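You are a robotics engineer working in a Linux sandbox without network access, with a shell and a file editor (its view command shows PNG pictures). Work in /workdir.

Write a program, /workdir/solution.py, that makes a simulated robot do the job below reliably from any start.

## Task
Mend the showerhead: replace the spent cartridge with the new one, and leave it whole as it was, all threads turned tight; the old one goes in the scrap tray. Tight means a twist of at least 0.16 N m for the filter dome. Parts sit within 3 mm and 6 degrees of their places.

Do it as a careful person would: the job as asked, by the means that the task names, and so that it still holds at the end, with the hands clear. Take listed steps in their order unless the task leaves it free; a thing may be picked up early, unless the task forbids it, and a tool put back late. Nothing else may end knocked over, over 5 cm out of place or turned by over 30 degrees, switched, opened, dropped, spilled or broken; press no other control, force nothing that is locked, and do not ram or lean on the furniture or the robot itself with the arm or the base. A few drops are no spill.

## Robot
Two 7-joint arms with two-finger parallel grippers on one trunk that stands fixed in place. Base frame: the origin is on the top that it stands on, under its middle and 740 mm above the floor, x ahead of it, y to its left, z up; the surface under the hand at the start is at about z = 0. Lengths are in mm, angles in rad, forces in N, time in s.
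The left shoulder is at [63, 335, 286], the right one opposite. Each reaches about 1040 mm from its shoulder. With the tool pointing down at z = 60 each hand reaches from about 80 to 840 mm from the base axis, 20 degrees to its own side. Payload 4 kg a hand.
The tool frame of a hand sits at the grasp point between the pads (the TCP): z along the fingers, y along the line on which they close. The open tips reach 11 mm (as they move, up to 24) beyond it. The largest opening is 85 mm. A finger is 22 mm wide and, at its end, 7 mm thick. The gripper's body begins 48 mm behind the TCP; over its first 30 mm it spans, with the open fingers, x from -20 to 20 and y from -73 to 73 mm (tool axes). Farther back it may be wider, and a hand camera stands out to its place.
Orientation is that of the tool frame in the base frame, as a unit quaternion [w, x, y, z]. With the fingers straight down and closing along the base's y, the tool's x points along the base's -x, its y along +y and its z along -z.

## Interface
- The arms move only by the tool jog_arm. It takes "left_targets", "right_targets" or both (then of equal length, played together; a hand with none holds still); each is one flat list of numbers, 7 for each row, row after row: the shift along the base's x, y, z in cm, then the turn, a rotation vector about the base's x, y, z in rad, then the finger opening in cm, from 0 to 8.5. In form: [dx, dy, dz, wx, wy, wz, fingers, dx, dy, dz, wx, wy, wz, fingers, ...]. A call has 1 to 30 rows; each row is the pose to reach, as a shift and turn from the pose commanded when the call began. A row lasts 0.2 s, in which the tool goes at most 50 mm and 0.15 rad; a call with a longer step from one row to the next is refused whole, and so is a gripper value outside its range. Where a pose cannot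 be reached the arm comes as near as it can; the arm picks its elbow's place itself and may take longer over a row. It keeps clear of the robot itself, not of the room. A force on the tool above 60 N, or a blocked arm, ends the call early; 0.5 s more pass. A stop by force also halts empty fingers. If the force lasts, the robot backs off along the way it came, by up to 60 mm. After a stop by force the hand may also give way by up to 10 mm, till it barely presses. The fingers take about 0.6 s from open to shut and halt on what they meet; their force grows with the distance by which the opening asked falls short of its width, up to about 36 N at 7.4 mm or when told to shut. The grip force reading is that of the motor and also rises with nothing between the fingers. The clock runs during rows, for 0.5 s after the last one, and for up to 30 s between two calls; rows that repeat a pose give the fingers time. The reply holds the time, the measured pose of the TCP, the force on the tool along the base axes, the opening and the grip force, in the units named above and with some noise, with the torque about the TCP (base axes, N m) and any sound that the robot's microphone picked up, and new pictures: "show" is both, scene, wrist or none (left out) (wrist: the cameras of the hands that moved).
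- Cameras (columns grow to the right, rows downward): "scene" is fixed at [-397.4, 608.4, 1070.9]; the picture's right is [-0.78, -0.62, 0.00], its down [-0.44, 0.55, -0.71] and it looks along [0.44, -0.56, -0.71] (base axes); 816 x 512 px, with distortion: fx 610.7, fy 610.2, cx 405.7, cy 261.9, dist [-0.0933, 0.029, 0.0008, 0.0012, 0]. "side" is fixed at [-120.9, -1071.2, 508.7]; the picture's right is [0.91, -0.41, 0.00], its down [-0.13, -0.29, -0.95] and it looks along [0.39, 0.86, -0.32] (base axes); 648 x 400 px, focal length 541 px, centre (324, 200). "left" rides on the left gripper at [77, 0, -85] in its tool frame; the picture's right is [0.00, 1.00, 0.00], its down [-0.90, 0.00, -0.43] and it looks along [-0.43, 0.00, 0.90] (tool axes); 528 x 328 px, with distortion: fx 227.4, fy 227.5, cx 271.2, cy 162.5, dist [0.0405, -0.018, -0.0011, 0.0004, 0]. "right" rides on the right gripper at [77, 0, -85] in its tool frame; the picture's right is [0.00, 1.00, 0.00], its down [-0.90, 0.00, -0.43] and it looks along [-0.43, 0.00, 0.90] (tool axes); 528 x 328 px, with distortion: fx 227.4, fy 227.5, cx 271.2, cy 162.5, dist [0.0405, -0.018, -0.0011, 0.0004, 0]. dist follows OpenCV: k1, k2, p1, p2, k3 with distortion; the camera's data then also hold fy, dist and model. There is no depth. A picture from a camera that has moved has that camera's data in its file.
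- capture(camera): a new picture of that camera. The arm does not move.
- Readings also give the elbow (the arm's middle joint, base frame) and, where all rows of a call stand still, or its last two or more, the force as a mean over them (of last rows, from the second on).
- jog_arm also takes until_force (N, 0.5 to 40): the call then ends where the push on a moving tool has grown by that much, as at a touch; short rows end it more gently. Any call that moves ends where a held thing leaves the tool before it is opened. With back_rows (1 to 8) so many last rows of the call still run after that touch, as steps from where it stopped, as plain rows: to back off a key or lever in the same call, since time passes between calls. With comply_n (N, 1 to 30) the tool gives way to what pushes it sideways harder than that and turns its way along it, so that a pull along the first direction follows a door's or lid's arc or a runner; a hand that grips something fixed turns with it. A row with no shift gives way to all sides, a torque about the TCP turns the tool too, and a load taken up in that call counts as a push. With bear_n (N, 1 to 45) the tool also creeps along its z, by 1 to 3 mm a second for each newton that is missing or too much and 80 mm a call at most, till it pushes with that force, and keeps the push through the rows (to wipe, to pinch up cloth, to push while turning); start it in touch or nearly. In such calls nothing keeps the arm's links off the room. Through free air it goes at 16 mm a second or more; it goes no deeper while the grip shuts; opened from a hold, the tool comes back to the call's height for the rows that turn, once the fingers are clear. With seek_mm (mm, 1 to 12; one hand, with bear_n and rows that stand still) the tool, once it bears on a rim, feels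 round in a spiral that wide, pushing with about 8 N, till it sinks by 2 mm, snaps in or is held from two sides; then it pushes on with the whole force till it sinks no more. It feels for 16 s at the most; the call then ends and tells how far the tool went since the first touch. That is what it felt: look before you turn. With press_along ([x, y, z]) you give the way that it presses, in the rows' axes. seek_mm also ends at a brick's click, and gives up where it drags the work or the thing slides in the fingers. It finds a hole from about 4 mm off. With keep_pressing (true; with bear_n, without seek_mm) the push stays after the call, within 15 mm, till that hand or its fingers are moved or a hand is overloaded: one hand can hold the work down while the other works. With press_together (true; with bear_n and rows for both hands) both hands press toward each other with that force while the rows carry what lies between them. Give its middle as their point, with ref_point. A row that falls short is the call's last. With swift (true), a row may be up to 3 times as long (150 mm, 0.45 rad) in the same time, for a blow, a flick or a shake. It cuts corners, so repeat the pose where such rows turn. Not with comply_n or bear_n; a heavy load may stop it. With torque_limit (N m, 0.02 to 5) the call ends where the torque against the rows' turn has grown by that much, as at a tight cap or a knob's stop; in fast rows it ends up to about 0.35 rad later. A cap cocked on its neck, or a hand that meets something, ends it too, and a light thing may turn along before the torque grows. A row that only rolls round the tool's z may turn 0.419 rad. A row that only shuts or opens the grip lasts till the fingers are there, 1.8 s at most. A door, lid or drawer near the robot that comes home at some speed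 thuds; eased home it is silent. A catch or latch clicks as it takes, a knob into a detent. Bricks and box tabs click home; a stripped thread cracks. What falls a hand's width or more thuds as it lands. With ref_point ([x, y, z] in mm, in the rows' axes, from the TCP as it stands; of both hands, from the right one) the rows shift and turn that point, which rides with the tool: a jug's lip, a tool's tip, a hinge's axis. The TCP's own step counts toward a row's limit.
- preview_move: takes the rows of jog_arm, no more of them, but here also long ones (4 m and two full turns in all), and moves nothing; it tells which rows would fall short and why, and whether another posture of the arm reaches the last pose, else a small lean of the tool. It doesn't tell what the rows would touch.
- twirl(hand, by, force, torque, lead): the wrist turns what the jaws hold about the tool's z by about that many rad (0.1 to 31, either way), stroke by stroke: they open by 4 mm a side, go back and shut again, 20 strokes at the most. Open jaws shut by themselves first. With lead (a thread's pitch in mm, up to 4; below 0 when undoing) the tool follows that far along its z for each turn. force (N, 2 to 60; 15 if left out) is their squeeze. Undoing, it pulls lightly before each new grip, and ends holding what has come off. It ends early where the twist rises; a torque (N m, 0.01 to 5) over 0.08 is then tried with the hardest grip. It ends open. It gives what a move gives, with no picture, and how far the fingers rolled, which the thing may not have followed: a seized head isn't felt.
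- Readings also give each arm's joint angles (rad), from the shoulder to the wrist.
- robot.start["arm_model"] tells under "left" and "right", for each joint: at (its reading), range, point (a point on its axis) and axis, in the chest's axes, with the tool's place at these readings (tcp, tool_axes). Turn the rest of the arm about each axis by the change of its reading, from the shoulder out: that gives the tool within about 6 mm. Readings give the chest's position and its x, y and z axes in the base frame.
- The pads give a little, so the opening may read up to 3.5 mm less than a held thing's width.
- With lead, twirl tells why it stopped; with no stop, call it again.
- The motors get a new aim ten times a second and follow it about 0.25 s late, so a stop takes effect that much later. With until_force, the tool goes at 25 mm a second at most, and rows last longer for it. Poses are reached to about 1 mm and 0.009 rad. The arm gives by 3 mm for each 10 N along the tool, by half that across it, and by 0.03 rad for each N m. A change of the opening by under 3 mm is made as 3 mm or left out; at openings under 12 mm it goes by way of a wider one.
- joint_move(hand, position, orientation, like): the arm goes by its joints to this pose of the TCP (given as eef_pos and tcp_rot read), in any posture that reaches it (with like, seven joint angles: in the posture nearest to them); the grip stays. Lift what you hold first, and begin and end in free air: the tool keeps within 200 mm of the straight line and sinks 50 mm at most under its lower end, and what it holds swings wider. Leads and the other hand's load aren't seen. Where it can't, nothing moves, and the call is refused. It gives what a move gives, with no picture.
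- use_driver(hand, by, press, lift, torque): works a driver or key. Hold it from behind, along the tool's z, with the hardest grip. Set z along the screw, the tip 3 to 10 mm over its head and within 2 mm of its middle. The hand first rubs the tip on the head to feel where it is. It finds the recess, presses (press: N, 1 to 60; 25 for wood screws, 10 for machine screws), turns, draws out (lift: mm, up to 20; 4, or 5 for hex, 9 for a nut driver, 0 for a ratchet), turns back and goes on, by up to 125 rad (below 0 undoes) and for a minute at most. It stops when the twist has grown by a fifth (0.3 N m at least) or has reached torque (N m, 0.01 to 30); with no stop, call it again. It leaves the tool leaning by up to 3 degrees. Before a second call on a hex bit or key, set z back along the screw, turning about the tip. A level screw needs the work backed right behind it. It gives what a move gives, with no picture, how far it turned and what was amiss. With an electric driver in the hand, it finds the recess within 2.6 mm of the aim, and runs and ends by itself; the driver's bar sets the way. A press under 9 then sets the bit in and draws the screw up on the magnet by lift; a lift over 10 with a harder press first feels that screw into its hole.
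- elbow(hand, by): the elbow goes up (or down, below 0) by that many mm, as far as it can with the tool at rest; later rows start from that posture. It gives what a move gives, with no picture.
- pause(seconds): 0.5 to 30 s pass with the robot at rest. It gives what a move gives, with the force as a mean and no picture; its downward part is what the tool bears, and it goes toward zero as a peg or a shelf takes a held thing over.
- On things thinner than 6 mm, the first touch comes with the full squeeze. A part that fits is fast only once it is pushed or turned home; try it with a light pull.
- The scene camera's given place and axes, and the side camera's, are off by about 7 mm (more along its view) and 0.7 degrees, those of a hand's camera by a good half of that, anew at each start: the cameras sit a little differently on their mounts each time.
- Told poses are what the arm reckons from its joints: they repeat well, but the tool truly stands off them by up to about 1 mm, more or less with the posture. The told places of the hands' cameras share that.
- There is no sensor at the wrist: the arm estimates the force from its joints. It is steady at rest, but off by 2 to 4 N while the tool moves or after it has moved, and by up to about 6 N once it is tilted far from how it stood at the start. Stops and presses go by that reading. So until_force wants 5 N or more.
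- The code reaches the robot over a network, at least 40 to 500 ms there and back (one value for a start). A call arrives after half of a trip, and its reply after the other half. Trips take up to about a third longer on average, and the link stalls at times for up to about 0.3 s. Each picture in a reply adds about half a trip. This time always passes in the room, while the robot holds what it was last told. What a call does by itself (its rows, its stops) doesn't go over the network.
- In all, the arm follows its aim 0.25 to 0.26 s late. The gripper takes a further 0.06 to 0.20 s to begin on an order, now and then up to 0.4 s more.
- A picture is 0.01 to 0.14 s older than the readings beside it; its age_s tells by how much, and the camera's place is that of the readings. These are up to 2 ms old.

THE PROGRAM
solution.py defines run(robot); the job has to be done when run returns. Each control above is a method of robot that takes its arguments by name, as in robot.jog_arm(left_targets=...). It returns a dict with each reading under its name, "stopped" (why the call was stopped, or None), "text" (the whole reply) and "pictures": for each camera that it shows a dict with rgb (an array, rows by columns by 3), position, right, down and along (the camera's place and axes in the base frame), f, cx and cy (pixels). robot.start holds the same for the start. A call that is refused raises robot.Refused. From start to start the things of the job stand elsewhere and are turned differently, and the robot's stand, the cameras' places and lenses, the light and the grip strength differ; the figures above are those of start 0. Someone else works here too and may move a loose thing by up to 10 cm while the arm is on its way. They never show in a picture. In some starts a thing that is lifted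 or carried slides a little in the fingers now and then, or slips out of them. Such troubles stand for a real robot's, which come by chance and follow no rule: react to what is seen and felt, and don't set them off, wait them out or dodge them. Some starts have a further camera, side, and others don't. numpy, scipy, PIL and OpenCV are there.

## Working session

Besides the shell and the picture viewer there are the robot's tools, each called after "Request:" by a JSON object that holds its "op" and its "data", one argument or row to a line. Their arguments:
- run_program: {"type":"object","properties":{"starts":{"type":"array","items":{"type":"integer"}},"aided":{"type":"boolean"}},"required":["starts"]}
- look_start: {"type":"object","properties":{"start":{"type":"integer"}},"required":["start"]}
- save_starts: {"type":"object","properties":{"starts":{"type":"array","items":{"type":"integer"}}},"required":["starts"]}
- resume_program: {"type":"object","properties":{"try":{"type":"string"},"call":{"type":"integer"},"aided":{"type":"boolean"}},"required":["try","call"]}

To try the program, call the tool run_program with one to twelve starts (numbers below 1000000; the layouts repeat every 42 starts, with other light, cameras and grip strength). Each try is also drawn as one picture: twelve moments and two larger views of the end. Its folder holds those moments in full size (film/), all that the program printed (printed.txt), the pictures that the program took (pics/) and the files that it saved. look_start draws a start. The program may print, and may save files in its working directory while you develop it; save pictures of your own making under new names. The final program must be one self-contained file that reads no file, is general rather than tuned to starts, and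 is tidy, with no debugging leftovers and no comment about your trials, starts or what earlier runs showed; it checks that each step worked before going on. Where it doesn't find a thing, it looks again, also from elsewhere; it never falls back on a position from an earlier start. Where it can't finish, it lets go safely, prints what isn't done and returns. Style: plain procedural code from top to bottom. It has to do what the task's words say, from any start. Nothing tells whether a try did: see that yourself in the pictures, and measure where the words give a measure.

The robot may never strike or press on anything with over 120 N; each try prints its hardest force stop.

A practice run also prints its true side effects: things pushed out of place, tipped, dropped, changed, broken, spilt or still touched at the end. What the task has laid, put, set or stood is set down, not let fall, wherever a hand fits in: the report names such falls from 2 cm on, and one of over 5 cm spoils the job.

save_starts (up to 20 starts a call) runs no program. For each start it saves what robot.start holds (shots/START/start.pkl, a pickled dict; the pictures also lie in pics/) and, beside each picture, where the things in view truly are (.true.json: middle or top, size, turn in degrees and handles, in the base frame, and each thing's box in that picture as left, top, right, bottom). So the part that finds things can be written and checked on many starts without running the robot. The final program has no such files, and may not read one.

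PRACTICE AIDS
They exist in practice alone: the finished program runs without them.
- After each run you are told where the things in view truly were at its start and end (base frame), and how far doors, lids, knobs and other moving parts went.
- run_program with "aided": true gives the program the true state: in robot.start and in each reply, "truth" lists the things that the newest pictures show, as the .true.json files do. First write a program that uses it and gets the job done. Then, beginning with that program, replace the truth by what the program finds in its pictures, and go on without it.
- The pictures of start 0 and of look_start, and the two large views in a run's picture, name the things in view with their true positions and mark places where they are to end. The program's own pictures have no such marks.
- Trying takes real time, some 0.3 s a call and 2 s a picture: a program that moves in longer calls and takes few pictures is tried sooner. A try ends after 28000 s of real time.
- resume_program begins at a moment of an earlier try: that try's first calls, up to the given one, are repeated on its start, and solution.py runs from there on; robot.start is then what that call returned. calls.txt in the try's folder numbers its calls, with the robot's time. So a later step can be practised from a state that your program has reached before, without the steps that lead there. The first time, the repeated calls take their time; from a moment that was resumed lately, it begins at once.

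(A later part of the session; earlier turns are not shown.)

View /workdir/v/a.png

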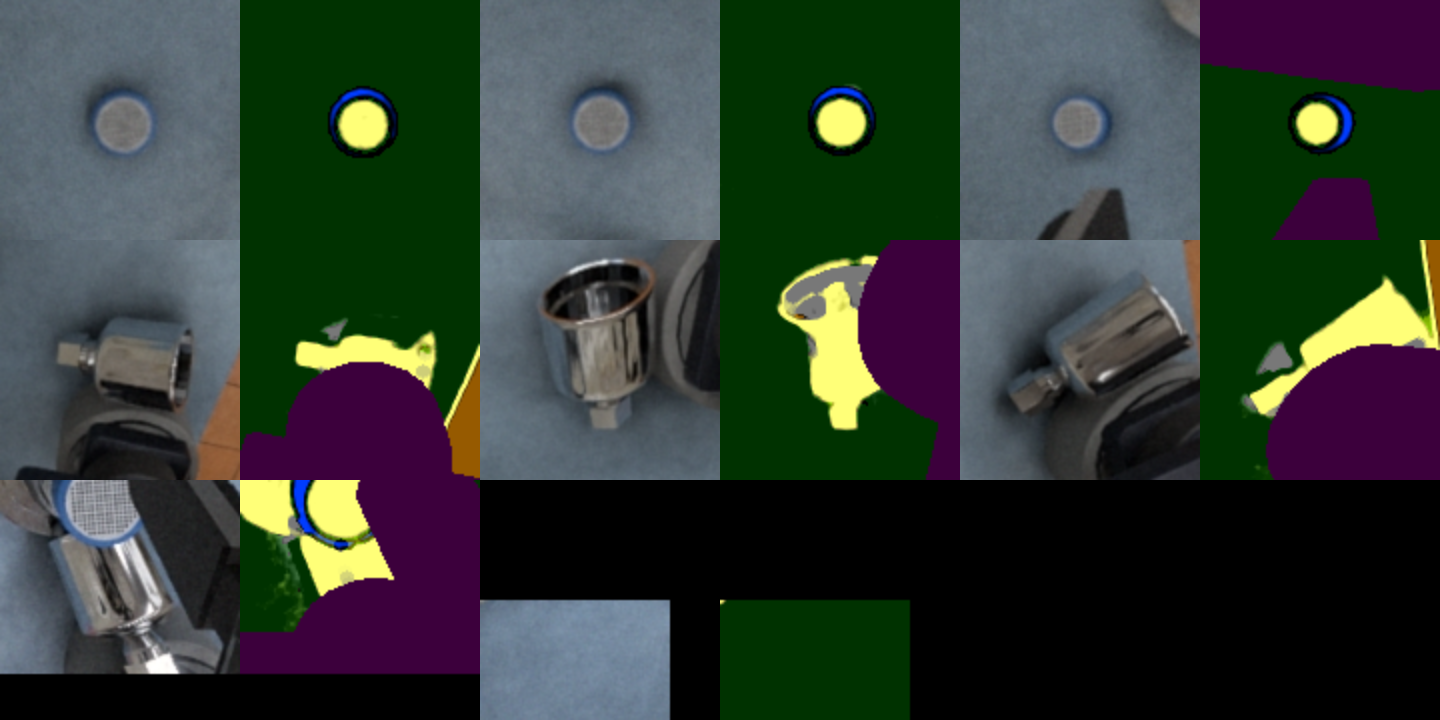

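```bash
cd /workdir && wc -l src/core.py && sed -n 1,420p src/core.py
```

```text
1674 src/core.py
"""Mend the showerhead: swap its spent filter cartridge for the new one.

Lengths are in mm and angles in rad, in the robot's base frame.
A hand's "stance" is (x, y, z, heading, lean): where its TCP is, which way its camera
stands out, and how far its wrist leans that way. The jaws always close along a level line.
A thing's "place" is (x, y, z, heading, tilt): where its middle is, and which way and
how far its axis is tipped.
"""
from types import SimpleNamespace

import cv2
import numpy as np
from scipy import ndimage
from scipy.optimize import least_squares
from scipy.spatial.distance import cdist
from scipy.spatial.transform import Rotation

HANDS = ('left', 'right')
UP = np.array([0.0, 0.0, 1.0, 0.0, 0.0])
QUARTER = np.pi / 2
VIVID = ('blue', 'brown', 'red')
HEADINGS = np.arange(-np.pi, np.pi, np.pi / 12)
LEANS = (0, -0.3, 0.3, -0.55, 0.55, -0.8, 0.8)
WHOLE = ['new', 'cap', 'dome']  # the parts of the mended showerhead, from below

UPPER_ARM, FOREARM, WRIST = 421, 314, 309
PALM = 48                # the palm lies so far behind the TCP
WIDE = 85                # the largest opening
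HIGH = 360               # a TCP height that clears everything on the table
TALL = 290               # the height assumed for anything unknown on the table
MAST = [(0, 0, 0, 0, 54, 100), (-85, 0, 52, 0, 36, 112), (0, 0, -200, 0, 26, np.inf)]

THREAD_TURN = 15.8       # from the start of the dome's thread to its seat
THREAD_RISE = 5.0
THREAD_PITCH = 2.0
PRESS = 16               # N on the dome, so that the table holds the body against the twist
TIGHT = 0.3              # N m; well over what the job asks for
TRAY_FLOOR = 4

CELL = 5                 # the table is mapped in cells of this size
GROUND = np.stack(np.meshgrid(np.arange(-400.0, 800, CELL), np.arange(-950.0, 950, CELL),
                              [0.0], indexing='ij'), -1)[:, :, 0]


def circle(radius, z, count=24):
    angles = np.arange(count) * 2 * np.pi / count
    return np.c_[radius * np.cos(angles), radius * np.sin(angles), np.full(count, z)]


def drum(radius, low, high):
    return np.r_[circle(radius, low), circle(radius, high)]


def box(xs, ys, zs):
    return np.array([(x, y, z) for x in xs for y in ys for z in zs], float)


# Heights count from each thing's foot. "pieces" are convex and listed from below, each with
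# whether it shows the thing's colour (upright chrome walls only mirror the table). "ring" is a
# crisp circle (radius, height), "seat" the foot's height in the showerhead, "entry" the height
# at which the foot starts to engage, "pinch" where the pads take hold, "girth" the width there
# and "slide" how far the part can slide down before it leaves the pads.
CARTRIDGE = dict(radius=20.5, height=66, seat=28, entry=62, pinch=44, girth=41, slide=22, ring=(20.5, 56),
                 pieces=[(drum(20.5, 0, 56), 1), (drum(9, 56, 66), 1)])
THINGS = {
    'body': SimpleNamespace(colour='chrome', radius=55, height=62, pinch=45, girth=56, ring=(55, 9),
                            pieces=[(drum(55, 0, 9), 0), (circle(55, 9), 1), (drum(28, 30, 62), 0)]),
    'tray': SimpleNamespace(colour='red', radius=62, height=30, ring=None,
                            pieces=[(np.r_[box((-75, 75), (-55, 55), (30,)),
                                           box((-68, 68), (-48, 48), (0,))], 1)]),
    'new': SimpleNamespace(colour='white', **CARTRIDGE),
    'spent': SimpleNamespace(colour='brown', **CARTRIDGE),
    'cap': SimpleNamespace(colour='blue', radius=20.5, height=14, seat=84, entry=94, pinch=11, girth=41,
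                           slide=14, ring=(17.5, 14), pieces=[(drum(20.5, 0, 14), 1), (circle(18, 14), 0)]),
    'dome': SimpleNamespace(colour='chrome', radius=28, height=83, seat=52 + THREAD_RISE, entry=98,
                            pinch=26, girth=56, slide=30, ring=(8.4, 83),
                            pieces=[(drum(28, 0, 44), 0), (circle(27, 45), 1),
                                    (drum(14, 56, 83), 0), (circle(13, 83), 1)]),
}
# How a thing looks at a given tilt, where that is not as its pieces say. A lying thing's -x is up.
LOOKS = {
    ('dome', 0): [(circle(27, 45), 1), (drum(14, 56, 83), 0), (circle(13, 83), 1)],
    ('dome', QUARTER): [(circle(28, 0), 0), (drum(22, 44, 52), 0), (drum(13, 68, 83), 0), (drum(6, 52, 68), 1),
                        (drum(28, 0, 44)[drum(28, 0, 44)[:, 0] < -19], 1), (box((-10,), (-9, 9), (68, 83)), 1)],
    ('cap', QUARTER): [(drum(20.5, 0, 14), 1)],
    ('cap', np.pi): [(drum(20.5, 0, 14), 1), (circle(11, 0), 0)],
}

now = SimpleNamespace()  # the newest readings, and all that is known of the table


class Mishap(Exception):
    """A step went wrong and may be tried again."""


class Impasse(Exception):
    """The job cannot be finished."""


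# ---------------------------------------------------------------- geometry

def tipped(heading, tilt):
    """Rotation matrices that tip z by `tilt` toward `heading`."""
    ch, sh, ct, st = np.cos(heading), np.sin(heading), np.cos(tilt), np.sin(tilt)
    return np.stack([np.stack([ch * ct, -sh, ch * st], -1),
                     np.stack([sh * ct, ch, sh * st], -1),
                     np.stack([-st, 0 * st, ct], -1)], -2)


def attitude(stances):
    """The tool's axes, as columns, in each stance."""
    return tipped(stances[..., 3], stances[..., 4]) * [1, -1, -1]


def wrists(stances):
    return stances[..., :3] - WRIST * attitude(stances)[..., 2]


def wrapped(angle):
    return (angle + np.pi) % (2 * np.pi) - np.pi


def apart(one, other):
    """The level distance between places or stances."""
    return np.linalg.norm(np.asarray(one)[..., :2] - np.asarray(other)[..., :2], axis=-1)


def subdivide(corners, step, turn):
    """Evenly spaced stances along a line through the given ones."""
    corners = np.array(corners, float)
    moves = np.diff(corners, axis=0)
    rows = np.maximum(np.linalg.norm(moves[:, :3], axis=1) / step, np.hypot(*moves[:, 3:].T) / turn)
    marks = np.r_[0, np.cumsum(rows + 1e-9)]
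    along = np.linspace(0, marks[-1], int(np.ceil(marks[-1])) + 1)
    return np.column_stack([np.interp(along, marks, column) for column in corners.T])


def climb(score, start, steps):
    """Pattern search for the highest score; returns it and where it is."""
    best, value = start, score(start)
    for scale in (1, 0.5, 0.25, 0.125):
        for _ in range(12):
            trials = [best + sign * scale * step for step in steps for sign in (1, -1)]
            values = [score(trial) for trial in trials]
            if max(values) <= value:
                break
            best, value = trials[np.argmax(values)], max(values)
    return value, best


def points_of(name, place, points):
    """Points given in a thing's own frame, in the base frame."""
    return (points - [0, 0, THINGS[name].height / 2]) @ tipped(place[3], place[4]).T + place[:3]


def half_height(name, tilt):
    thing = THINGS[name]
    return thing.height / 2 * abs(np.cos(tilt)) + thing.radius * abs(np.sin(tilt))


def resting(name, xy, floor=0, heading=0, tilt=0):
    return np.array([xy[0], xy[1], floor + half_height(name, tilt), heading, tilt], float)


def seated(name, body=None):
    """The place of a part in the showerhead."""
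    return resting(name, now.places['body'] if body is None else body, THINGS[name].seat + now.proud.get(name, 0))


def place_of(name):
    return seated(name) if name in now.stack else now.places[name]


def top_of(name):
    """The height of a thing's top; for the body, with all that is stacked in it."""
    if name == 'body' and now.stack:
        return top_of(now.stack[-1])
    place = place_of(name)
    return place[2] + half_height(name, place[4])


def in_tray(xy):
    tray = now.places['tray']
    local = (np.r_[xy[:2], 0] - tray[:3]) @ tipped(tray[3], 0.0)
    return abs(local[0]) < 70 and abs(local[1]) < 50


def is_held(name):
    return now.held is not None and now.held.name == name


def standing_about():
    """The loose things whose places are known."""
    return [name for name in now.places if name not in now.lost and name not in now.stack and not is_held(name)]


def accounted_for():
    """The loose things and the parts in the showerhead, as far as their places are known."""
    loose = standing_about()
    return loose + now.stack if 'body' in loose else loose


def unstack(name):
    """Stop counting a part as sitting in the showerhead."""
    now.places[name] = seated(name)
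    now.stack.remove(name)
    now.proud.pop(name, 0)
    now.secured.discard(name)
    now.askew.discard(name)


def lose(name):
    """Note that a thing is not where it was thought to be."""
    if name in now.stack:
        unstack(name)
    now.lost.add(name)


def count_askew(name):
    """Take a part to lie on the showerhead in some unknown way."""
    if name not in now.stack:
        now.stack.append(name)
    now.lost.discard(name)
    now.askew.add(name)
    now.proud[name] = (THINGS[name].entry - THINGS[name].seat) / 3


# ---------------------------------------------------------------- moving the arms

def act(control, **arguments):
    """Call one of the robot's controls, keep its readings and notice a part that got away."""
    try:
        now.reading = getattr(now.robot, control)(**arguments)
    except now.robot.Refused as refusal:
        raise Mishap(f'{control} was refused: {refusal}') from refusal
    held = now.held
    if held and ('left the tool' in (now.reading['stopped'] or '')
                 or width(held.hand) < THINGS[held.name].girth - 5):
        now.places[held.name] = resting(held.name, held_place())
        now.held = None
        lose(held.name)
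        raise Mishap(f'the {held.name} slipped out of the fingers')
    return now.reading['stopped']


def width(hand):
    return now.reading[hand + '_gripper_width']


def tool_pose(hand):
    w, x, y, z = now.reading[hand + '_tcp_rot']
    return np.array(now.reading[hand + '_eef_pos'], float), Rotation.from_quat([x, y, z, w]).as_matrix()


def other_than(hand):
    return HANDS[1 - HANDS.index(hand)]


def side(hand):
    return 1 if hand == 'left' else -1


def azimuth(hand, points):
    offset = np.asarray(points)[..., :2] - now.shoulder[hand][:2]
    return np.arctan2(offset[..., 1], offset[..., 0])


def stance_of(hand):
    """The measured stance, its heading counted so that the last joint's stop is never passed."""
    position, axes = tool_pose(hand)
    near = azimuth(hand, position - WRIST * axes[:, 2]) - side(hand) * now.reading[hand + '_joint angles'][6]
    heading = near + wrapped(np.arctan2(axes[0, 1], -axes[1, 1]) - near)
    return np.r_[position, heading, np.arctan2(-axes[2, 0], -axes[2, 2])]


def held_place():
    """Where the middle of the held part is."""
    position, axes = tool_pose(now.held.hand)
    return position + axes @ now.held.middle


def rows_to(hand, stances):
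    position, axes = tool_pose(hand)
    turns = Rotation.from_matrix(attitude(stances) @ axes.T).as_rotvec()
    rows = np.c_[(stances[:, :3] - position) / 10, turns, np.full(len(stances), now.opening[hand] / 10)]
    return {hand + '_targets': rows.ravel().tolist()}


def stand_still(hand, rows, **options):
    return act('jog_arm', **{hand + '_targets': [0, 0, 0, 0, 0, 0, now.opening[hand] / 10] * rows}, **options)


def set_fingers(hand, opening):
    now.opening[hand] = float(min(opening, WIDE))
    stand_still(hand, 3)


def glide(hand, corners, step=35, touch=None):
    """Move through the given stances. With `touch` (N), tell whether a touch ended the move."""
    path = subdivide([stance_of(hand), *corners], step, 0.13)[1:]
    for first in range(0, len(path), 20):
        part = path[first:first + 20]
        stopped = act('jog_arm', **rows_to(hand, part), **({'until_force': touch} if touch else {}))
        if stopped and touch:
            return True
        miss = np.abs(stance_of(hand) - part[-1])
        if stopped or miss[:3].max() > 8 or miss[3:].max() > 0.1:
            raise Mishap(f'the {hand} arm fell short: {stopped or "out of reach"}')
    return False


def posture(hand, stances):
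    """Elbow-up joint angles for each stance, and how strained they are (inf: out of reach)."""
    axes = attitude(stances)
    wrist = wrists(stances) - now.shoulder[hand]
    span, bearing = np.linalg.norm(wrist, axis=1), np.arctan2(wrist[:, 1], wrist[:, 0])
    elbow = np.arccos(np.clip((span ** 2 - UPPER_ARM ** 2 - FOREARM ** 2) / (2 * UPPER_ARM * FOREARM), -1, 1))
    pitch = np.arccos(wrist[:, 2] / span) - np.arctan2(FOREARM * np.sin(elbow), UPPER_ARM + FOREARM * np.cos(elbow))
    local = tipped(bearing, pitch + elbow).transpose(0, 2, 1) @ axes
    swivel = np.arctan2(local[:, 1, 2], local[:, 0, 2])
    bend = np.arccos(np.clip(local[:, 2, 2], -1, 1))
    roll = np.arctan2(-local[:, 2, 1], local[:, 2, 0])
    sign = side(hand)
    joints = np.c_[-sign * bearing, pitch, 0 * span, elbow, sign * swivel, bend, sign * roll]
    fits = ((span > 238) & (span < 730) & (pitch > -0.3) & (bend > 0.12) & (bend < 2.0)
            & (abs(swivel) < 2.0) & (abs(roll) < 2.7) & (abs(bearing) < 2.3))
    strain = ((roll / 2.5) ** 2 + (swivel / 1.2) ** 2 + 3 * stances[:, 4] ** 2
              + 2 * np.exp((238 - span) / 30) + 2 * np.exp((span - 730) / 40))
    return joints, np.where(fits, strain, np.inf)


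def mind_elbow(hand):
    """Raise an elbow that has swung out to the side, where it might meet the room."""
    bearing = azimuth(hand, wrists(stance_of(hand)))
    if abs((now.reading[hand + '_elbow'] - now.shoulder[hand]) @ [-np.sin(bearing), np.cos(bearing), 0]) > 60:
        act('elbow', hand=hand, by=300)


# ---------------------------------------------------------------- seeing

def ramp(values, low, high):
    return np.clip((values - low) / (high - low), 0, 1)


def tones(rgb):
    """Red against blue, green against both, and lightness, all as logarithms."""
    red, green, blue = np.log(cv2.GaussianBlur(rgb.astype(np.float32), (0, 0), 0.7) + 8).transpose(2, 0, 1)
    return np.dstack([red - blue, green - (red + blue) / 2, (red + green + blue) / 3])


def table_tone(pictures):
    """The table is the bluest large surface that a camera sees."""
    pixels = np.concatenate([tones(picture['rgb'])[:190].reshape(-1, 3) for picture in pictures])
    pixels = pixels[pixels[:, 2] > np.median(pixels[:, 2]) - 0.5]
    return np.median(pixels[abs(pixels[:, 0] - np.percentile(pixels[:, 0], 12)) < 0.07], axis=0)


def camera_of(picture, mount):
    """A picture's camera, shifted and turned by the error of its mount."""
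    axes = np.array([picture['right'], picture['down'], picture['along']]).T
    return SimpleNamespace(
        position=picture['position'] + axes @ mount[:3], axes=axes @ Rotation.from_rotvec(mount[3:]).as_matrix(),
        matrix=np.array([[picture['f'], 0, picture['cx']], [0, picture.get('fy', picture['f']), picture['cy']],
                         [0, 0, 1]]),
        dist=np.array(picture.get('dist', [0] * 5), float))


def project(camera, points):
    local = (points - camera.position) @ camera.axes
    x, y = np.moveaxis(local[..., :2] / np.maximum(local[..., 2:], 1), -1, 0)
    k1, k2, p1, p2, k3 = camera.dist
    r2 = np.minimum(x * x + y * y, 3)
    radial = 1 + r2 * (k1 + r2 * (k2 + r2 * k3)) + 2 * (p1 * np.clip(y, -2, 2) + p2 * np.clip(x, -2, 2))
    bent = np.stack([x * radial + p2 * r2, y * radial + p1 * r2], -1)
    return bent * camera.matrix.diagonal()[:2] + camera.matrix[:2, 2]


def back_project(camera, pixels, z):
    """Where the rays through some pixels come down to the height z."""
    flat = cv2.undistortPoints(pixels.reshape(-1, 1, 2).astype(float), camera.matrix, camera.dist)[:, 0]
    rays = np.c_[flat, np.ones(len(flat))] @ camera.axes.T
    return (camera.position + rays * ((z - camera.position[2]) / rays[:, 2:]))[:, :2]


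def sample(image, pixels):
    return ndimage.map_coordinates(image.astype(np.float32), [pixels[..., 1], pixels[..., 0]], order=1)


def fill(canvas, pixels, value):
    """Paint the convex hull of some pixels."""
    corners = np.round(np.clip(pixels, -3000, 3000) * 16).astype(np.int32)
    cv2.fillConvexPoly(canvas, cv2.convexHull(corners), value, cv2.LINE_8, 4)


def disc(radius):
    return cv2.getStructuringElement(cv2.MORPH_ELLIPSE, (2 * radius + 1,) * 2)


def fingertip(opening):
    """How far the tips reach beyond the TCP."""
    return min(11 + (WIDE - opening) / 4, 24)


def snapshot(hand):
    picture = now.robot.capture(camera=hand)['pictures'][hand]
    return SimpleNamespace(hand=hand, picture=picture, tool=tool_pose(hand), opening=width(hand))


def robot_blocks():
    """Convex blocks round the mast and the arms' bases."""
    blocks = [drum(54, 0, 40), drum(46, 40, 80), box((-110, 0), (-30, 30), (75, 112)), box((0, 80), (-30, 30), (75, 112))]
    blocks += [drum(22, z, z + 40) - [0.33 * (z - 80), 0, 0] for z in range(100, 400, 40)]
    return blocks + [drum(48 if z < 200 else 85, z, z + 40) + shoulder * [1, 1, 0]
                     for shoulder in now.shoulder.values() for z in range(0, 360, 40)]


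def develop(view):
    """Add a snapshot's camera, its colour classes and the pixels that the robot leaves clear."""
    view.camera = camera_of(view.picture, now.mount[view.hand])
    position, axes = view.tool
```

```bash
cd /workdir && sed -n 420,860p src/core.py
```

```text
    position, axes = view.tool
    half, tip = view.opening / 2, fingertip(view.opening) - 3
    blocks = [block * [1, sign, 1] for sign in (1, -1)
              for block in (box((-11, 11), (half, half + 10), (tip - 38, tip)),
                            box((-19, 19), (half + 3, 72), (-62, tip - 36)))]
    blocks.append(box((-20, 20), (-40, 40), (-62, -PALM)))
    hidden = np.zeros(view.picture['rgb'].shape[:2], np.uint8)
    for block in blocks + ([now.held.rims] if now.held and now.held.hand == view.hand else []):
        fill(hidden, project(view.camera, position + block @ axes.T), 1)
    for block in robot_blocks():
        if ((block - view.camera.position) @ view.camera.axes[:, 2]).min() > 15:
            fill(hidden, project(view.camera, block), 1)
    view.clear = cv2.dilate(hidden, disc(4)) == 0

    tone = tones(view.picture['rgb']) - now.tone[view.hand]
    alike = view.clear & (abs(tone[..., 0]) < 0.07) & (abs(tone[..., 1]) < 0.035) & (tone[..., 2] > -0.7)
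    drift = np.median(tone[alike], axis=0) if alike.sum() > 3000 else np.zeros(3)
    warm, green, light = (tone - drift).transpose(2, 0, 1)
    neutral, vivid = ramp(warm, 0.06, 0.18) * ramp(-warm, -0.75, -0.55), ramp(warm, 0.6, 0.85)
    view.colour = {'chrome': np.maximum(neutral, ramp(-light, 0.6, 0.9) * (1 - vivid) * ramp(warm, -0.2, -0.1)),
                   'white': cv2.morphologyEx(neutral * ramp(light, -0.7, -0.45), cv2.MORPH_CLOSE, disc(3)),
                   'blue': ramp(-warm, 0.2, 0.45),
                   'red': vivid * ramp(-green, 0.14, 0.24),
                   'brown': vivid * ramp(green, -0.14, -0.06)}
    view.table = view.clear & (abs(warm) < 0.11) & (green > -0.04) & (light > -0.8)
    view.beyond = view.clear & (warm > 0.7)
    view.darkness = -light
    rgb = view.picture['rgb'].astype(np.float32) + 8
    view.warmth = rgb[..., 0] - np.exp(now.tone[view.hand][0] + drift[0]) * rgb[..., 2]
    return view


def covered_by(view, names):
    """The pixels that these things, and what is stacked in the body, may take up."""
    canvas = np.zeros(view.clear.shape, np.uint8)
    for name in names:
        for piece, _ in THINGS[name].pieces:
            fill(canvas, project(view.camera, points_of(name, place_of(name), piece)), 1)
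    return cv2.dilate(canvas, disc(2)) > 0


def agreement(view, name, place, usable, caution):
    """How much more of its colour shows within a thing's outline than around it; -1 if out of sight.

    With `caution`, the share of the outline that cannot be seen counts against it.
    """
    thing = THINGS[name]
    if apart(place, view.camera.position) > 2.2 * (view.camera.position[2] - place[2]):
        return -1
    outlines = [(project(view.camera, points_of(name, place, piece)), shows)
                for piece, shows in LOOKS.get((name, place[4]), thing.pieces)]
    if name == 'body':
        outlines += [(project(view.camera, points_of(part, seated(part, place), piece)), 0)
                     for part in now.stack for piece, _ in THINGS[part].pieces]
    pixels = np.concatenate([outline for outline, _ in outlines])
    band = max(2, int(6 * view.camera.matrix[0, 0] / np.linalg.norm(place[:3] - view.camera.position)))
    low, high = pixels.min(0) - band, pixels.max(0) + band + 1
    (left, top), (right, bottom) = np.clip([low, high], 0, usable.shape[::-1]).astype(int)
    in_frame = (right - left) * (bottom - top) / np.prod(high - low)
    if in_frame < 0.6:
        return -1
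    inside, whole = np.zeros((2, bottom - top, right - left), np.uint8)
    for outline, shows in outlines:
        fill(inside, outline - (left, top), shows)
        fill(whole, outline - (left, top), 1)
    usable, colour = usable[top:bottom, left:right], view.colour[thing.colour][top:bottom, left:right]
    wider = cv2.dilate(whole, disc(band))
    within, around = usable & (inside > 0), usable & (wider > whole)
    if within.sum() < max(0.5 * inside.sum(), 12) or around.sum() < 12:
        return -1
    unseen = 1 - in_frame * usable[wider > 0].mean()
    return max(float(colour[within].mean() - colour[around].mean() - caution * unseen), -0.9)


def likely_spots(view, name, usable):
    """A few spots on the table where a patch of a thing's colour and size shows."""
    thing = THINGS[name]
    height = {'body': 9, 'dome': 40}.get(name, thing.height / 2)
    pixels = project(view.camera, GROUND + [0, 0, height])
    colour = sample(view.colour[thing.colour] * usable, pixels)
    reach = round(thing.radius / CELL)
    core, wide = (cv2.filter2D(colour, -1, disc(r) / disc(r).sum()) for r in (reach, 2 * reach))
    response = (core - wide) * now.top
    peaks = np.argwhere((response == ndimage.maximum_filter(response, reach + 2)) & (response > 0.15))
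    return [GROUND[tuple(peak)] for peak in sorted(peaks, key=lambda peak: -response[tuple(peak)])[:5]]


def ways_to_rest(name, xy):
    if name == 'body':
        return [resting(name, xy)]
    if name == 'tray':
        return [resting(name, xy, heading=heading) for heading in HEADINGS[:12]]
    floor = TRAY_FLOOR if 'tray' in now.places and in_tray(xy) else 0
    return ([resting(name, xy, floor, 0, tilt) for tilt in ((0, np.pi) if name == 'cap' else (0,))]
            + [resting(name, xy + offset, floor, np.arctan2(offset[1], offset[0]), QUARTER)
               for offset in circle(20 if name == 'dome' else 3, 0, 12)])


def ring_edge(view, name, place, reach):
    """Pixels on an upright thing's crisp circle, sought within `reach` of where it should be."""
    radius, z = THINGS[name].ring
    offsets = np.arange(-reach, reach + 0.1, 0.25)
    spokes = np.stack([points_of(name, place, circle(radius + offset, z, 72)) for offset in offsets], 1)
    pixels = project(view.camera, spokes)
    profile = sample(view.darkness if name == 'dome' else view.warmth, pixels)
    fall = -ndimage.gaussian_filter(profile, (0.7, 3), (0, 1), mode=('wrap', 'nearest'))
    spoke, steepest = np.arange(72), fall.argmax(1)
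    edge, strength = pixels[spoke, steepest], fall[spoke, steepest]
    return edge[(steepest > 0) & (steepest < len(offsets) - 1) & (sample(view.clear, edge) > 0.99)
                & (strength > max(0.3 * np.percentile(strength, 75), 1e-3))]


def ring_misses(camera, name, place, edge):
    radius, z = THINGS[name].ring
    return apart(back_project(camera, edge, place[2] - THINGS[name].height / 2 + z), place) - radius


def pinpoint(view, name, place):
    """An upright thing's place, fitted to its crisp circle; None if the circle isn't there."""
    for reach in (5, 2):
        edge = ring_edge(view, name, place, reach)
        if len(edge) < 24:
            return None
        fit = least_squares(lambda xy: ring_misses(view.camera, name, np.r_[xy, place[2:]], edge),
                            place[:2], loss='cauchy', f_scale=0.6)
        place = np.r_[fit.x, place[2:]]
    return place if (abs(fit.fun) < 1.0).sum() >= 24 else None


def doubt(name, place, views):
    """How much it speaks against a find that it lies where it cannot, or where none was before."""
    refuted = any(other == name and apart(place, spot) < 20 for other, spot in now.refuted)
    in_body = name != 'body' and 'body' in standing_about() and apart(place, now.places['body']) < 48
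    return (1.0 * (in_body or not on_map(now.top, place)) + 0.3 * refuted
            + 0.3 * (views == 1 and on_map(now.to_unknown, place) < 8))


def recognise(views, name, thorough):
    """Look for a thing in some views: (agreement, place), the agreement -1 if its place is out of sight."""
    others = [other for other in accounted_for()
              if other not in (name, 'tray') and not (name == 'body' and other in now.stack)]
    colour = THINGS[name].colour
    usable = [view.clear & ~(covered_by(view, others) & (view.colour[colour] < 0.5 if colour in VIVID else True))
              for view in views]

    def score(place, caution=0):
        values = np.array([agreement(view, name, place, mask, caution) for view, mask in zip(views, usable)])
        values = values[values > -1]
        if not len(values):
            return -1
        return values.mean() + 0.04 * (len(values) - 1) - 0.08 * (place[4] > 0)

    def fitted(place):
        turnable = name == 'tray' or place[4] == QUARTER
        return climb(score, place, np.diag([6, 6, 0, 0.25, 0])[[0, 1, 3] if turnable else [0, 1]])

    fits = []
    if name in standing_about():
        if score(now.places[name]) == -1:
            return -1, None
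        value, place = fitted(now.places[name])
        fits.append((value + 0.1, place))
    if thorough or not fits or fits[0][0] < 0.6:
        guesses = [place for view, mask in zip(views, usable)
                   for spot in likely_spots(view, name, mask) for place in ways_to_rest(name, spot)]
        guesses.sort(key=lambda place: -score(place, 1))
        for tilt, count in ((0, 3 * len(views)), (QUARTER, 4), (np.pi, 2)):
            for _, place in map(fitted, [guess for guess in guesses if guess[4] == tilt][:count]):
                value = score(place, 1.0 / len(views)) - doubt(name, place, len(views)) - 0.2 * (not thorough)
                fits.append((max(value, 0), place))
    return max(fits, key=lambda fit: fit[0], default=(0, None))


def chart(view):
    """Add the table top and the open floor that a view shows to the map."""
    pixels = project(view.camera, GROUND)
    near = apart(GROUND, view.camera.position) < 2 * view.camera.position[2]
    known = view.clear & covered_by(view, accounted_for())
    now.table |= near & (sample(view.table, pixels) > 0.9)
    now.open |= near & (sample(view.table | view.beyond | known, pixels) > 0.9)

    robot = np.min([apart(GROUND, spot) for spot in [(0, 0), *now.shoulder.values()]], axis=0) < 85
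    patches, _ = ndimage.label(ndimage.binary_opening(now.open | robot, disc(1)))
    free = ndimage.binary_closing(patches == np.bincount(patches[patches > 0]).argmax(), disc(4))
    room = np.zeros(free.shape, np.uint8)
    fill(room, np.argwhere(free | now.visited)[:, ::-1], 1)
    now.to_unknown = ndimage.distance_transform_edt(free) * CELL - 8
    now.to_wall = ndimage.distance_transform_edt(room) * CELL - 8
    table = ndimage.binary_opening(now.table, disc(1))
    now.top = ndimage.distance_transform_edt(ndimage.distance_transform_edt(~table) * CELL < 80) * CELL > 75
    now.to_edge = ndimage.distance_transform_edt(now.top & free) * CELL


def on_map(field, points):
    cells = np.round((points[..., :2] - GROUND[0, 0, :2]) / CELL).astype(int)
    return field[tuple(np.moveaxis(np.clip(cells, 0, np.array(field.shape) - 1), -1, 0))]


def observe(hand, wanted=None):
    """Take a picture and bring the places of the things in it up to date; `view.seen` names them."""
    view = develop(snapshot(hand))
    view.seen = {'body'} if now.holder else set()
    for name in list(now.places):
        if name in now.stack or is_held(name) or name in view.seen or (now.holder and name != wanted):
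            continue
        value, place = recognise([view], name, name == wanted)
        if value >= 0.5:
            close = np.linalg.norm(place[:3] - view.camera.position) < 330
            exact = pinpoint(view, name, place) if close and place[4] == 0 and THINGS[name].ring else None
            now.places[name] = place if exact is None else exact
            now.lost.discard(name)
            view.seen.add(name)
        elif value > -1 and name == wanted and name not in now.lost:
            now.refuted.append((name, now.places[name]))
            lose(name)
    chart(view)
    return view


def pad_mount(views):
    """The shift of a hand's camera on its mount, from the edges of its own dark pads."""
    light = np.max([tones(view.picture['rgb'])[..., 2] for view in views], axis=0)
    light = np.minimum(light, np.median(light[:190]) - 0.3)
    position, axes = views[0].tool
    half = views[0].opening / 2
    ends, backs = box(np.arange(-8, 9, 2), (-half, half), (7.5,)), box((-11,), (-half, half), np.arange(-22, 5, 3))
    edges = np.r_[ends, backs]
    outward = np.r_[np.tile([0, 0, 1.5], (len(ends), 1)), np.tile([-1.2, 0, 0], (len(backs), 1))]
    points = position + np.stack([edges + outward, edges - outward]) @ axes.T
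    camera = camera_of(views[0].picture, np.zeros(6))
    shift = np.zeros(3)
    for step, count in ((1, 14), (0.2, 7)):
        shifts = shift + box(*[step * np.arange(-count, count + 1)] * 3)
        outside, inside = sample(light, project(camera, points[:, None] - (shifts @ camera.axes.T)[:, None]))
        shift = shifts[(outside - inside).mean(1).argmax()]
    return np.r_[shift, 0, 0, 0]


def fit_mount(views, rings):
    """Refine a camera's mount from views of the showerhead's circles. Tells whether they agree."""
    hand, first = views[0].hand, views[0]
    start = now.mount[hand]
    pads = first.tool[0] + box((-11,), (-42.5, 42.5), (-20, 7.5)) @ first.tool[1].T
    pad_pixels = project(camera_of(first.picture, start), pads)
    guess = np.r_[start, now.places['body'][:2]]

    def misses(values):
        cameras = [camera_of(view.picture, values[:6]) for view in views]
        parts = [ring_misses(cameras[index], name, resting(name, values[6:], floor), edge) / 0.6
                 for index, name, floor, edge in edges]
        return np.concatenate([*parts, (project(cameras[0], pads) - pad_pixels).ravel(), values[3:6] / 0.007])

    for reach in (6, 3, 2):
        for view in views:
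            view.camera = camera_of(view.picture, guess[:6])
        edges = [(index, name, floor, ring_edge(view, name, resting(name, guess[6:], floor), reach))
                 for index, view in enumerate(views) for name, floor in rings]
        if min(len(edge) for *_, edge in edges) < 20:
            return False
        fit = least_squares(misses, guess, loss='soft_l1', x_scale=[1, 1, 1, 0.004, 0.004, 0.004, 1, 1])
        guess = fit.x
    if np.median(abs(fit.fun)) > 0.9:
        return False
    now.mount[hand], now.places['body'][:2] = guess[:6], guess[6:]
    return True


# ---------------------------------------------------------------- planning

def hand_shape(opening, held=None):
    """Upright drums (x, y, z, radius, depth) round the hand and what it holds, in the tool's frame."""
    half, tip = opening / 2, fingertip(opening)
    finger = np.array([(6, half + 3, tip - 5, 5), (-6, half + 3, tip - 5, 5), (0, half + 8, tip - 28, 12),
                       (0, 0.55 * half + 30, -45, 20), (0, 0.3 * half + 38, -78, 20), (58, 28, -152, 22)])
    balls = np.r_[finger, finger * [1, -1, 1, 1],
                  [(0, 0, -90, 40), (0, 0, -135, 40), (0, 0, -185, 42), (0, 0, -245, 44), (0, 0, -WRIST, 55),
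                   (82, 0, -97, 22), (55, 0, -110, 12), (-45, 0, -92, 20), (-45, 0, -115, 20)]]
    shape = np.c_[balls, balls[:, 3]]
    if held:
        shape = np.r_[shape, np.c_[held.rims[::2], np.tile([3, held.leeway], (len(held.rims[::2]), 1))]]
    return shape


def arm_balls(hand, stances, opening):
    """Balls (x, y, z, radius) round the hand and the forearm, which may swing, for each stance."""
    shape, joints = hand_shape(opening), posture(hand, stances)[0]
    centres = shape[:, :3] @ attitude(stances).transpose(0, 2, 1) + stances[:, None, :3]
    wrist = wrists(stances)
    elbow = now.shoulder[hand] + UPPER_ARM * tipped(-side(hand) * joints[:, 0], joints[:, 1])[:, :, 2]
    forearm = wrist[:, None] + (elbow - wrist)[:, None] * np.linspace(0.2, 1, 5)[:, None]
    radii = np.tile(np.r_[shape[:, 3], np.linspace(55, 80, 5)], (len(stances), 1))
    return np.dstack([np.concatenate([centres, forearm], 1), radii])


def between_arms(balls, others):
    """The least gap between each of one arm's sets of balls and each of the other's."""
    flat, flat_others = balls.reshape(-1, 4), others.reshape(-1, 4)
    spans = cdist(flat[:, :3], flat_others[:, :3]) - flat[:, 3:] - flat_others[:, 3]
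    return spans.reshape(*balls.shape[:2], *others.shape[:2]).min((1, 3))


def crowding(hand, stances, others):
    """The cost of a hand's rising from each of its stances, beside each stance of the other hand."""
    beside = arm_balls(other_than(hand), others, THINGS['body'].girth)
    gap = np.min([between_arms(arm_balls(hand, stances + rise * UP, 63), beside) for rise in (0, 35, 70)], axis=0)
    own, other = (np.arctan2(wrist[:, 1], wrist[:, 0]) for wrist in (wrists(stances), wrists(others)))
    crossed = side(hand) * (own[:, None] - other) < 0
    return np.where(gap < 5, np.inf, 3 * ramp(-gap, -30, -5) + 4 * crossed)


def obstacles(ignore=()):
    """What stands on the table, as level capsules (x0, y0, x1, y1, radius, top)."""
    capsules = MAST + [(*shoulder[:2], *shoulder[:2], 52, np.inf) for shoulder in now.shoulder.values()]
    for name in set(standing_about()) - set(ignore):
        place, thing = now.places[name], THINGS[name]
        if name == 'tray':
            corners = points_of(name, place, box((-71, 71), (-51, 51), (0,))[[0, 1, 3, 2, 0]])[:, :2]
            capsules += [(*one, *other, 4, thing.height) for one, other in zip(corners, corners[1:])]
        elif name == 'body':
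            capsules += [(*place[:2], *place[:2], radius, z) for radius, z in ((55, 14), (44, 30), (28, top_of(name)))]
        else:
            inset = min(thing.radius, thing.height) / 2
            ends = points_of(name, place, box((0,), (0,), (inset, thing.height - inset)))[:, :2]
            capsules.append((*ends[0], *ends[1], thing.radius, top_of(name)))
    return np.array(capsules)


def gaps(points, capsules):
    """The level distance from each point to each capsule."""
    offset, along = points[..., None, :2] - capsules[:, :2], capsules[:, 2:4] - capsules[:, :2]
    share = np.clip((offset * along).sum(-1) / np.maximum((along ** 2).sum(-1), 1e-9), 0, 1)
    return np.linalg.norm(offset - share[..., None] * along, axis=-1) - capsules[:, 4]


def least_height(stances, shape, margin, ignore=()):
    """The lowest z at which the hand is clear, for the other values of each stance."""
    centres = shape[:, :3] @ attitude(stances).transpose(0, 2, 1) + stances[:, None, :3] * [1, 1, 0]
    reach, capsules = shape[:, 3] + margin, obstacles(ignore)
    below = np.where(gaps(centres, capsules) < reach[:, None], capsules[:, 5], 0).max(-1)
    below = np.where(on_map(now.to_unknown, centres) < reach, np.maximum(below, TALL), below)
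    below = np.where(on_map(now.to_wall, centres) < reach, np.inf, below)
    return (below + shape[:, 4] - centres[..., 2]).max(-1)


def route(hand, goal, other_at=None):
    """A clear path from where the hand is to a stance, low if it carries a part; None if there is none."""
    start = stance_of(hand)
    held = now.held if now.held and now.held.hand == hand else None
    shape = hand_shape(max(width(hand), now.opening[hand]), held)
    other = other_than(hand)
    beside = arm_balls(other, (stance_of(other) if other_at is None else other_at)[None], width(other))
    detours = [np.zeros(3)] + [offset for radius in (70, 150, 250) for offset in circle(radius, 0, 8)]
    best, least = None, np.inf
    for detour in detours:
        via = (start + goal) / 2 + np.r_[detour, 0, 0]
        for corners in ([start, via, goal], [start, np.r_[via[:3], start[3:]], np.r_[via[:3], goal[3:]], goal]):
            path = subdivide(corners, 10, 0.1)
            floor = least_height(path, shape, 18)
            narrow = floor > np.maximum(path[:, 2], TALL - 90)
            floor = np.where(narrow, least_height(path, shape, 4), floor) + 6
            way = np.r_[0, np.cumsum(np.maximum(apart(path[1:], path[:-1]), 60 * abs(np.diff(path[:, 3]))))]
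            if held:
                path[:, 2] = min(start[2], goal[2])
            else:
                floor = np.maximum(floor, np.minimum(170, np.minimum(start[2] + way, goal[2] + way[-1] - way)))
            if floor.max() > HIGH + 40:
                continue
            slopes = floor - 1.5 * np.maximum(abs(way[:, None] - way) - 10, 0)
            path[:, 2] = np.maximum(path[:, 2], slopes.max(1))
            joints, strain = posture(hand, path[1:])
            if np.isinf(strain[2:]).any() or abs(np.diff(joints, axis=0)).max(initial=0) > 0.7:
                continue
            gap = between_arms(arm_balls(hand, path[::2], width(hand)), beside)[:, 0]
            if gap.min() < min(0, gap[0] - 5):
                continue
            cost = way[-1] + 30 * narrow.sum() + (3 if held else 1) * path[:, 2].max()
            if cost < least:
                best, least = np.r_[path, [goal]], cost
            if not detour.any() and not narrow.any() and path[:, 2].max() < max(start[2], goal[2], 170) + 15:
                return best
    return best


def travel(hand, goal):
    path = route(hand, goal)
    if path is None:
        raise Mishap(f'there is no clear way for the {hand} hand')
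    glide(hand, path)


def previews_well(paths):
    """Whether the hands can follow their paths, one after the other, without meeting a stop or the robot."""
    targets = {}
    for turn, (hand, path) in enumerate(paths.items()):
        rows = subdivide([stance_of(hand), *path], 10, 0.05)
        progress = np.clip(np.linspace(0, len(paths), 31)[1:] - turn, 0, 1)
        targets.update(rows_to(hand, rows[np.round(progress * (len(rows) - 1)).astype(int)]))
    try:
        return 'fall short' not in now.robot.preview_move(**targets)['text']
    except now.robot.Refused:
        return False


def rise_to(hand, height):
    """Go straight up toward a height, as far as the arm reaches."""
    stance = stance_of(hand)
    for z in np.arange(height, stance[2] + 5, -15):
        above = np.r_[stance[:2], z, stance[3:]]
        if previews_well({hand: [above]}):
            glide(hand, [above])
            return


def park(hand):
    """Fold an arm away, high up and as far out to its own side as the room allows. Tells whether it could."""
    if hand in now.parked:
        return True
    mind_elbow(hand)
    for angle in side(hand) * np.radians(np.arange(100, -61, -20)):
        stance = np.r_[now.shoulder[hand][:2] + 290 * np.array([np.cos(angle), np.sin(angle)]), HIGH, angle, 0]
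        if least_height(stance[None], hand_shape(WIDE), 30)[0] < HIGH:
            path = route(hand, stance)
            if path is not None and previews_well({hand: path}):
                glide(hand, path, step=45)
                mind_elbow(hand)
                now.parked.add(hand)
                return True
    return False


def make_way_for(hand):
    other = other_than(hand)
    if not (other == now.holder or park(other) or (park(hand) and park(other))):
        raise Mishap(f'there is no room to park the {other} arm')
    now.parked.discard(hand)
    mind_elbow(hand)


def aimed(hand, points, headings, lean, offset):
    """Stances that put a point of the tool's frame on any of `points`, with any of the headings."""
    stances = np.array([(*point[:3], heading, lean) for point in points for heading in headings], float)
```

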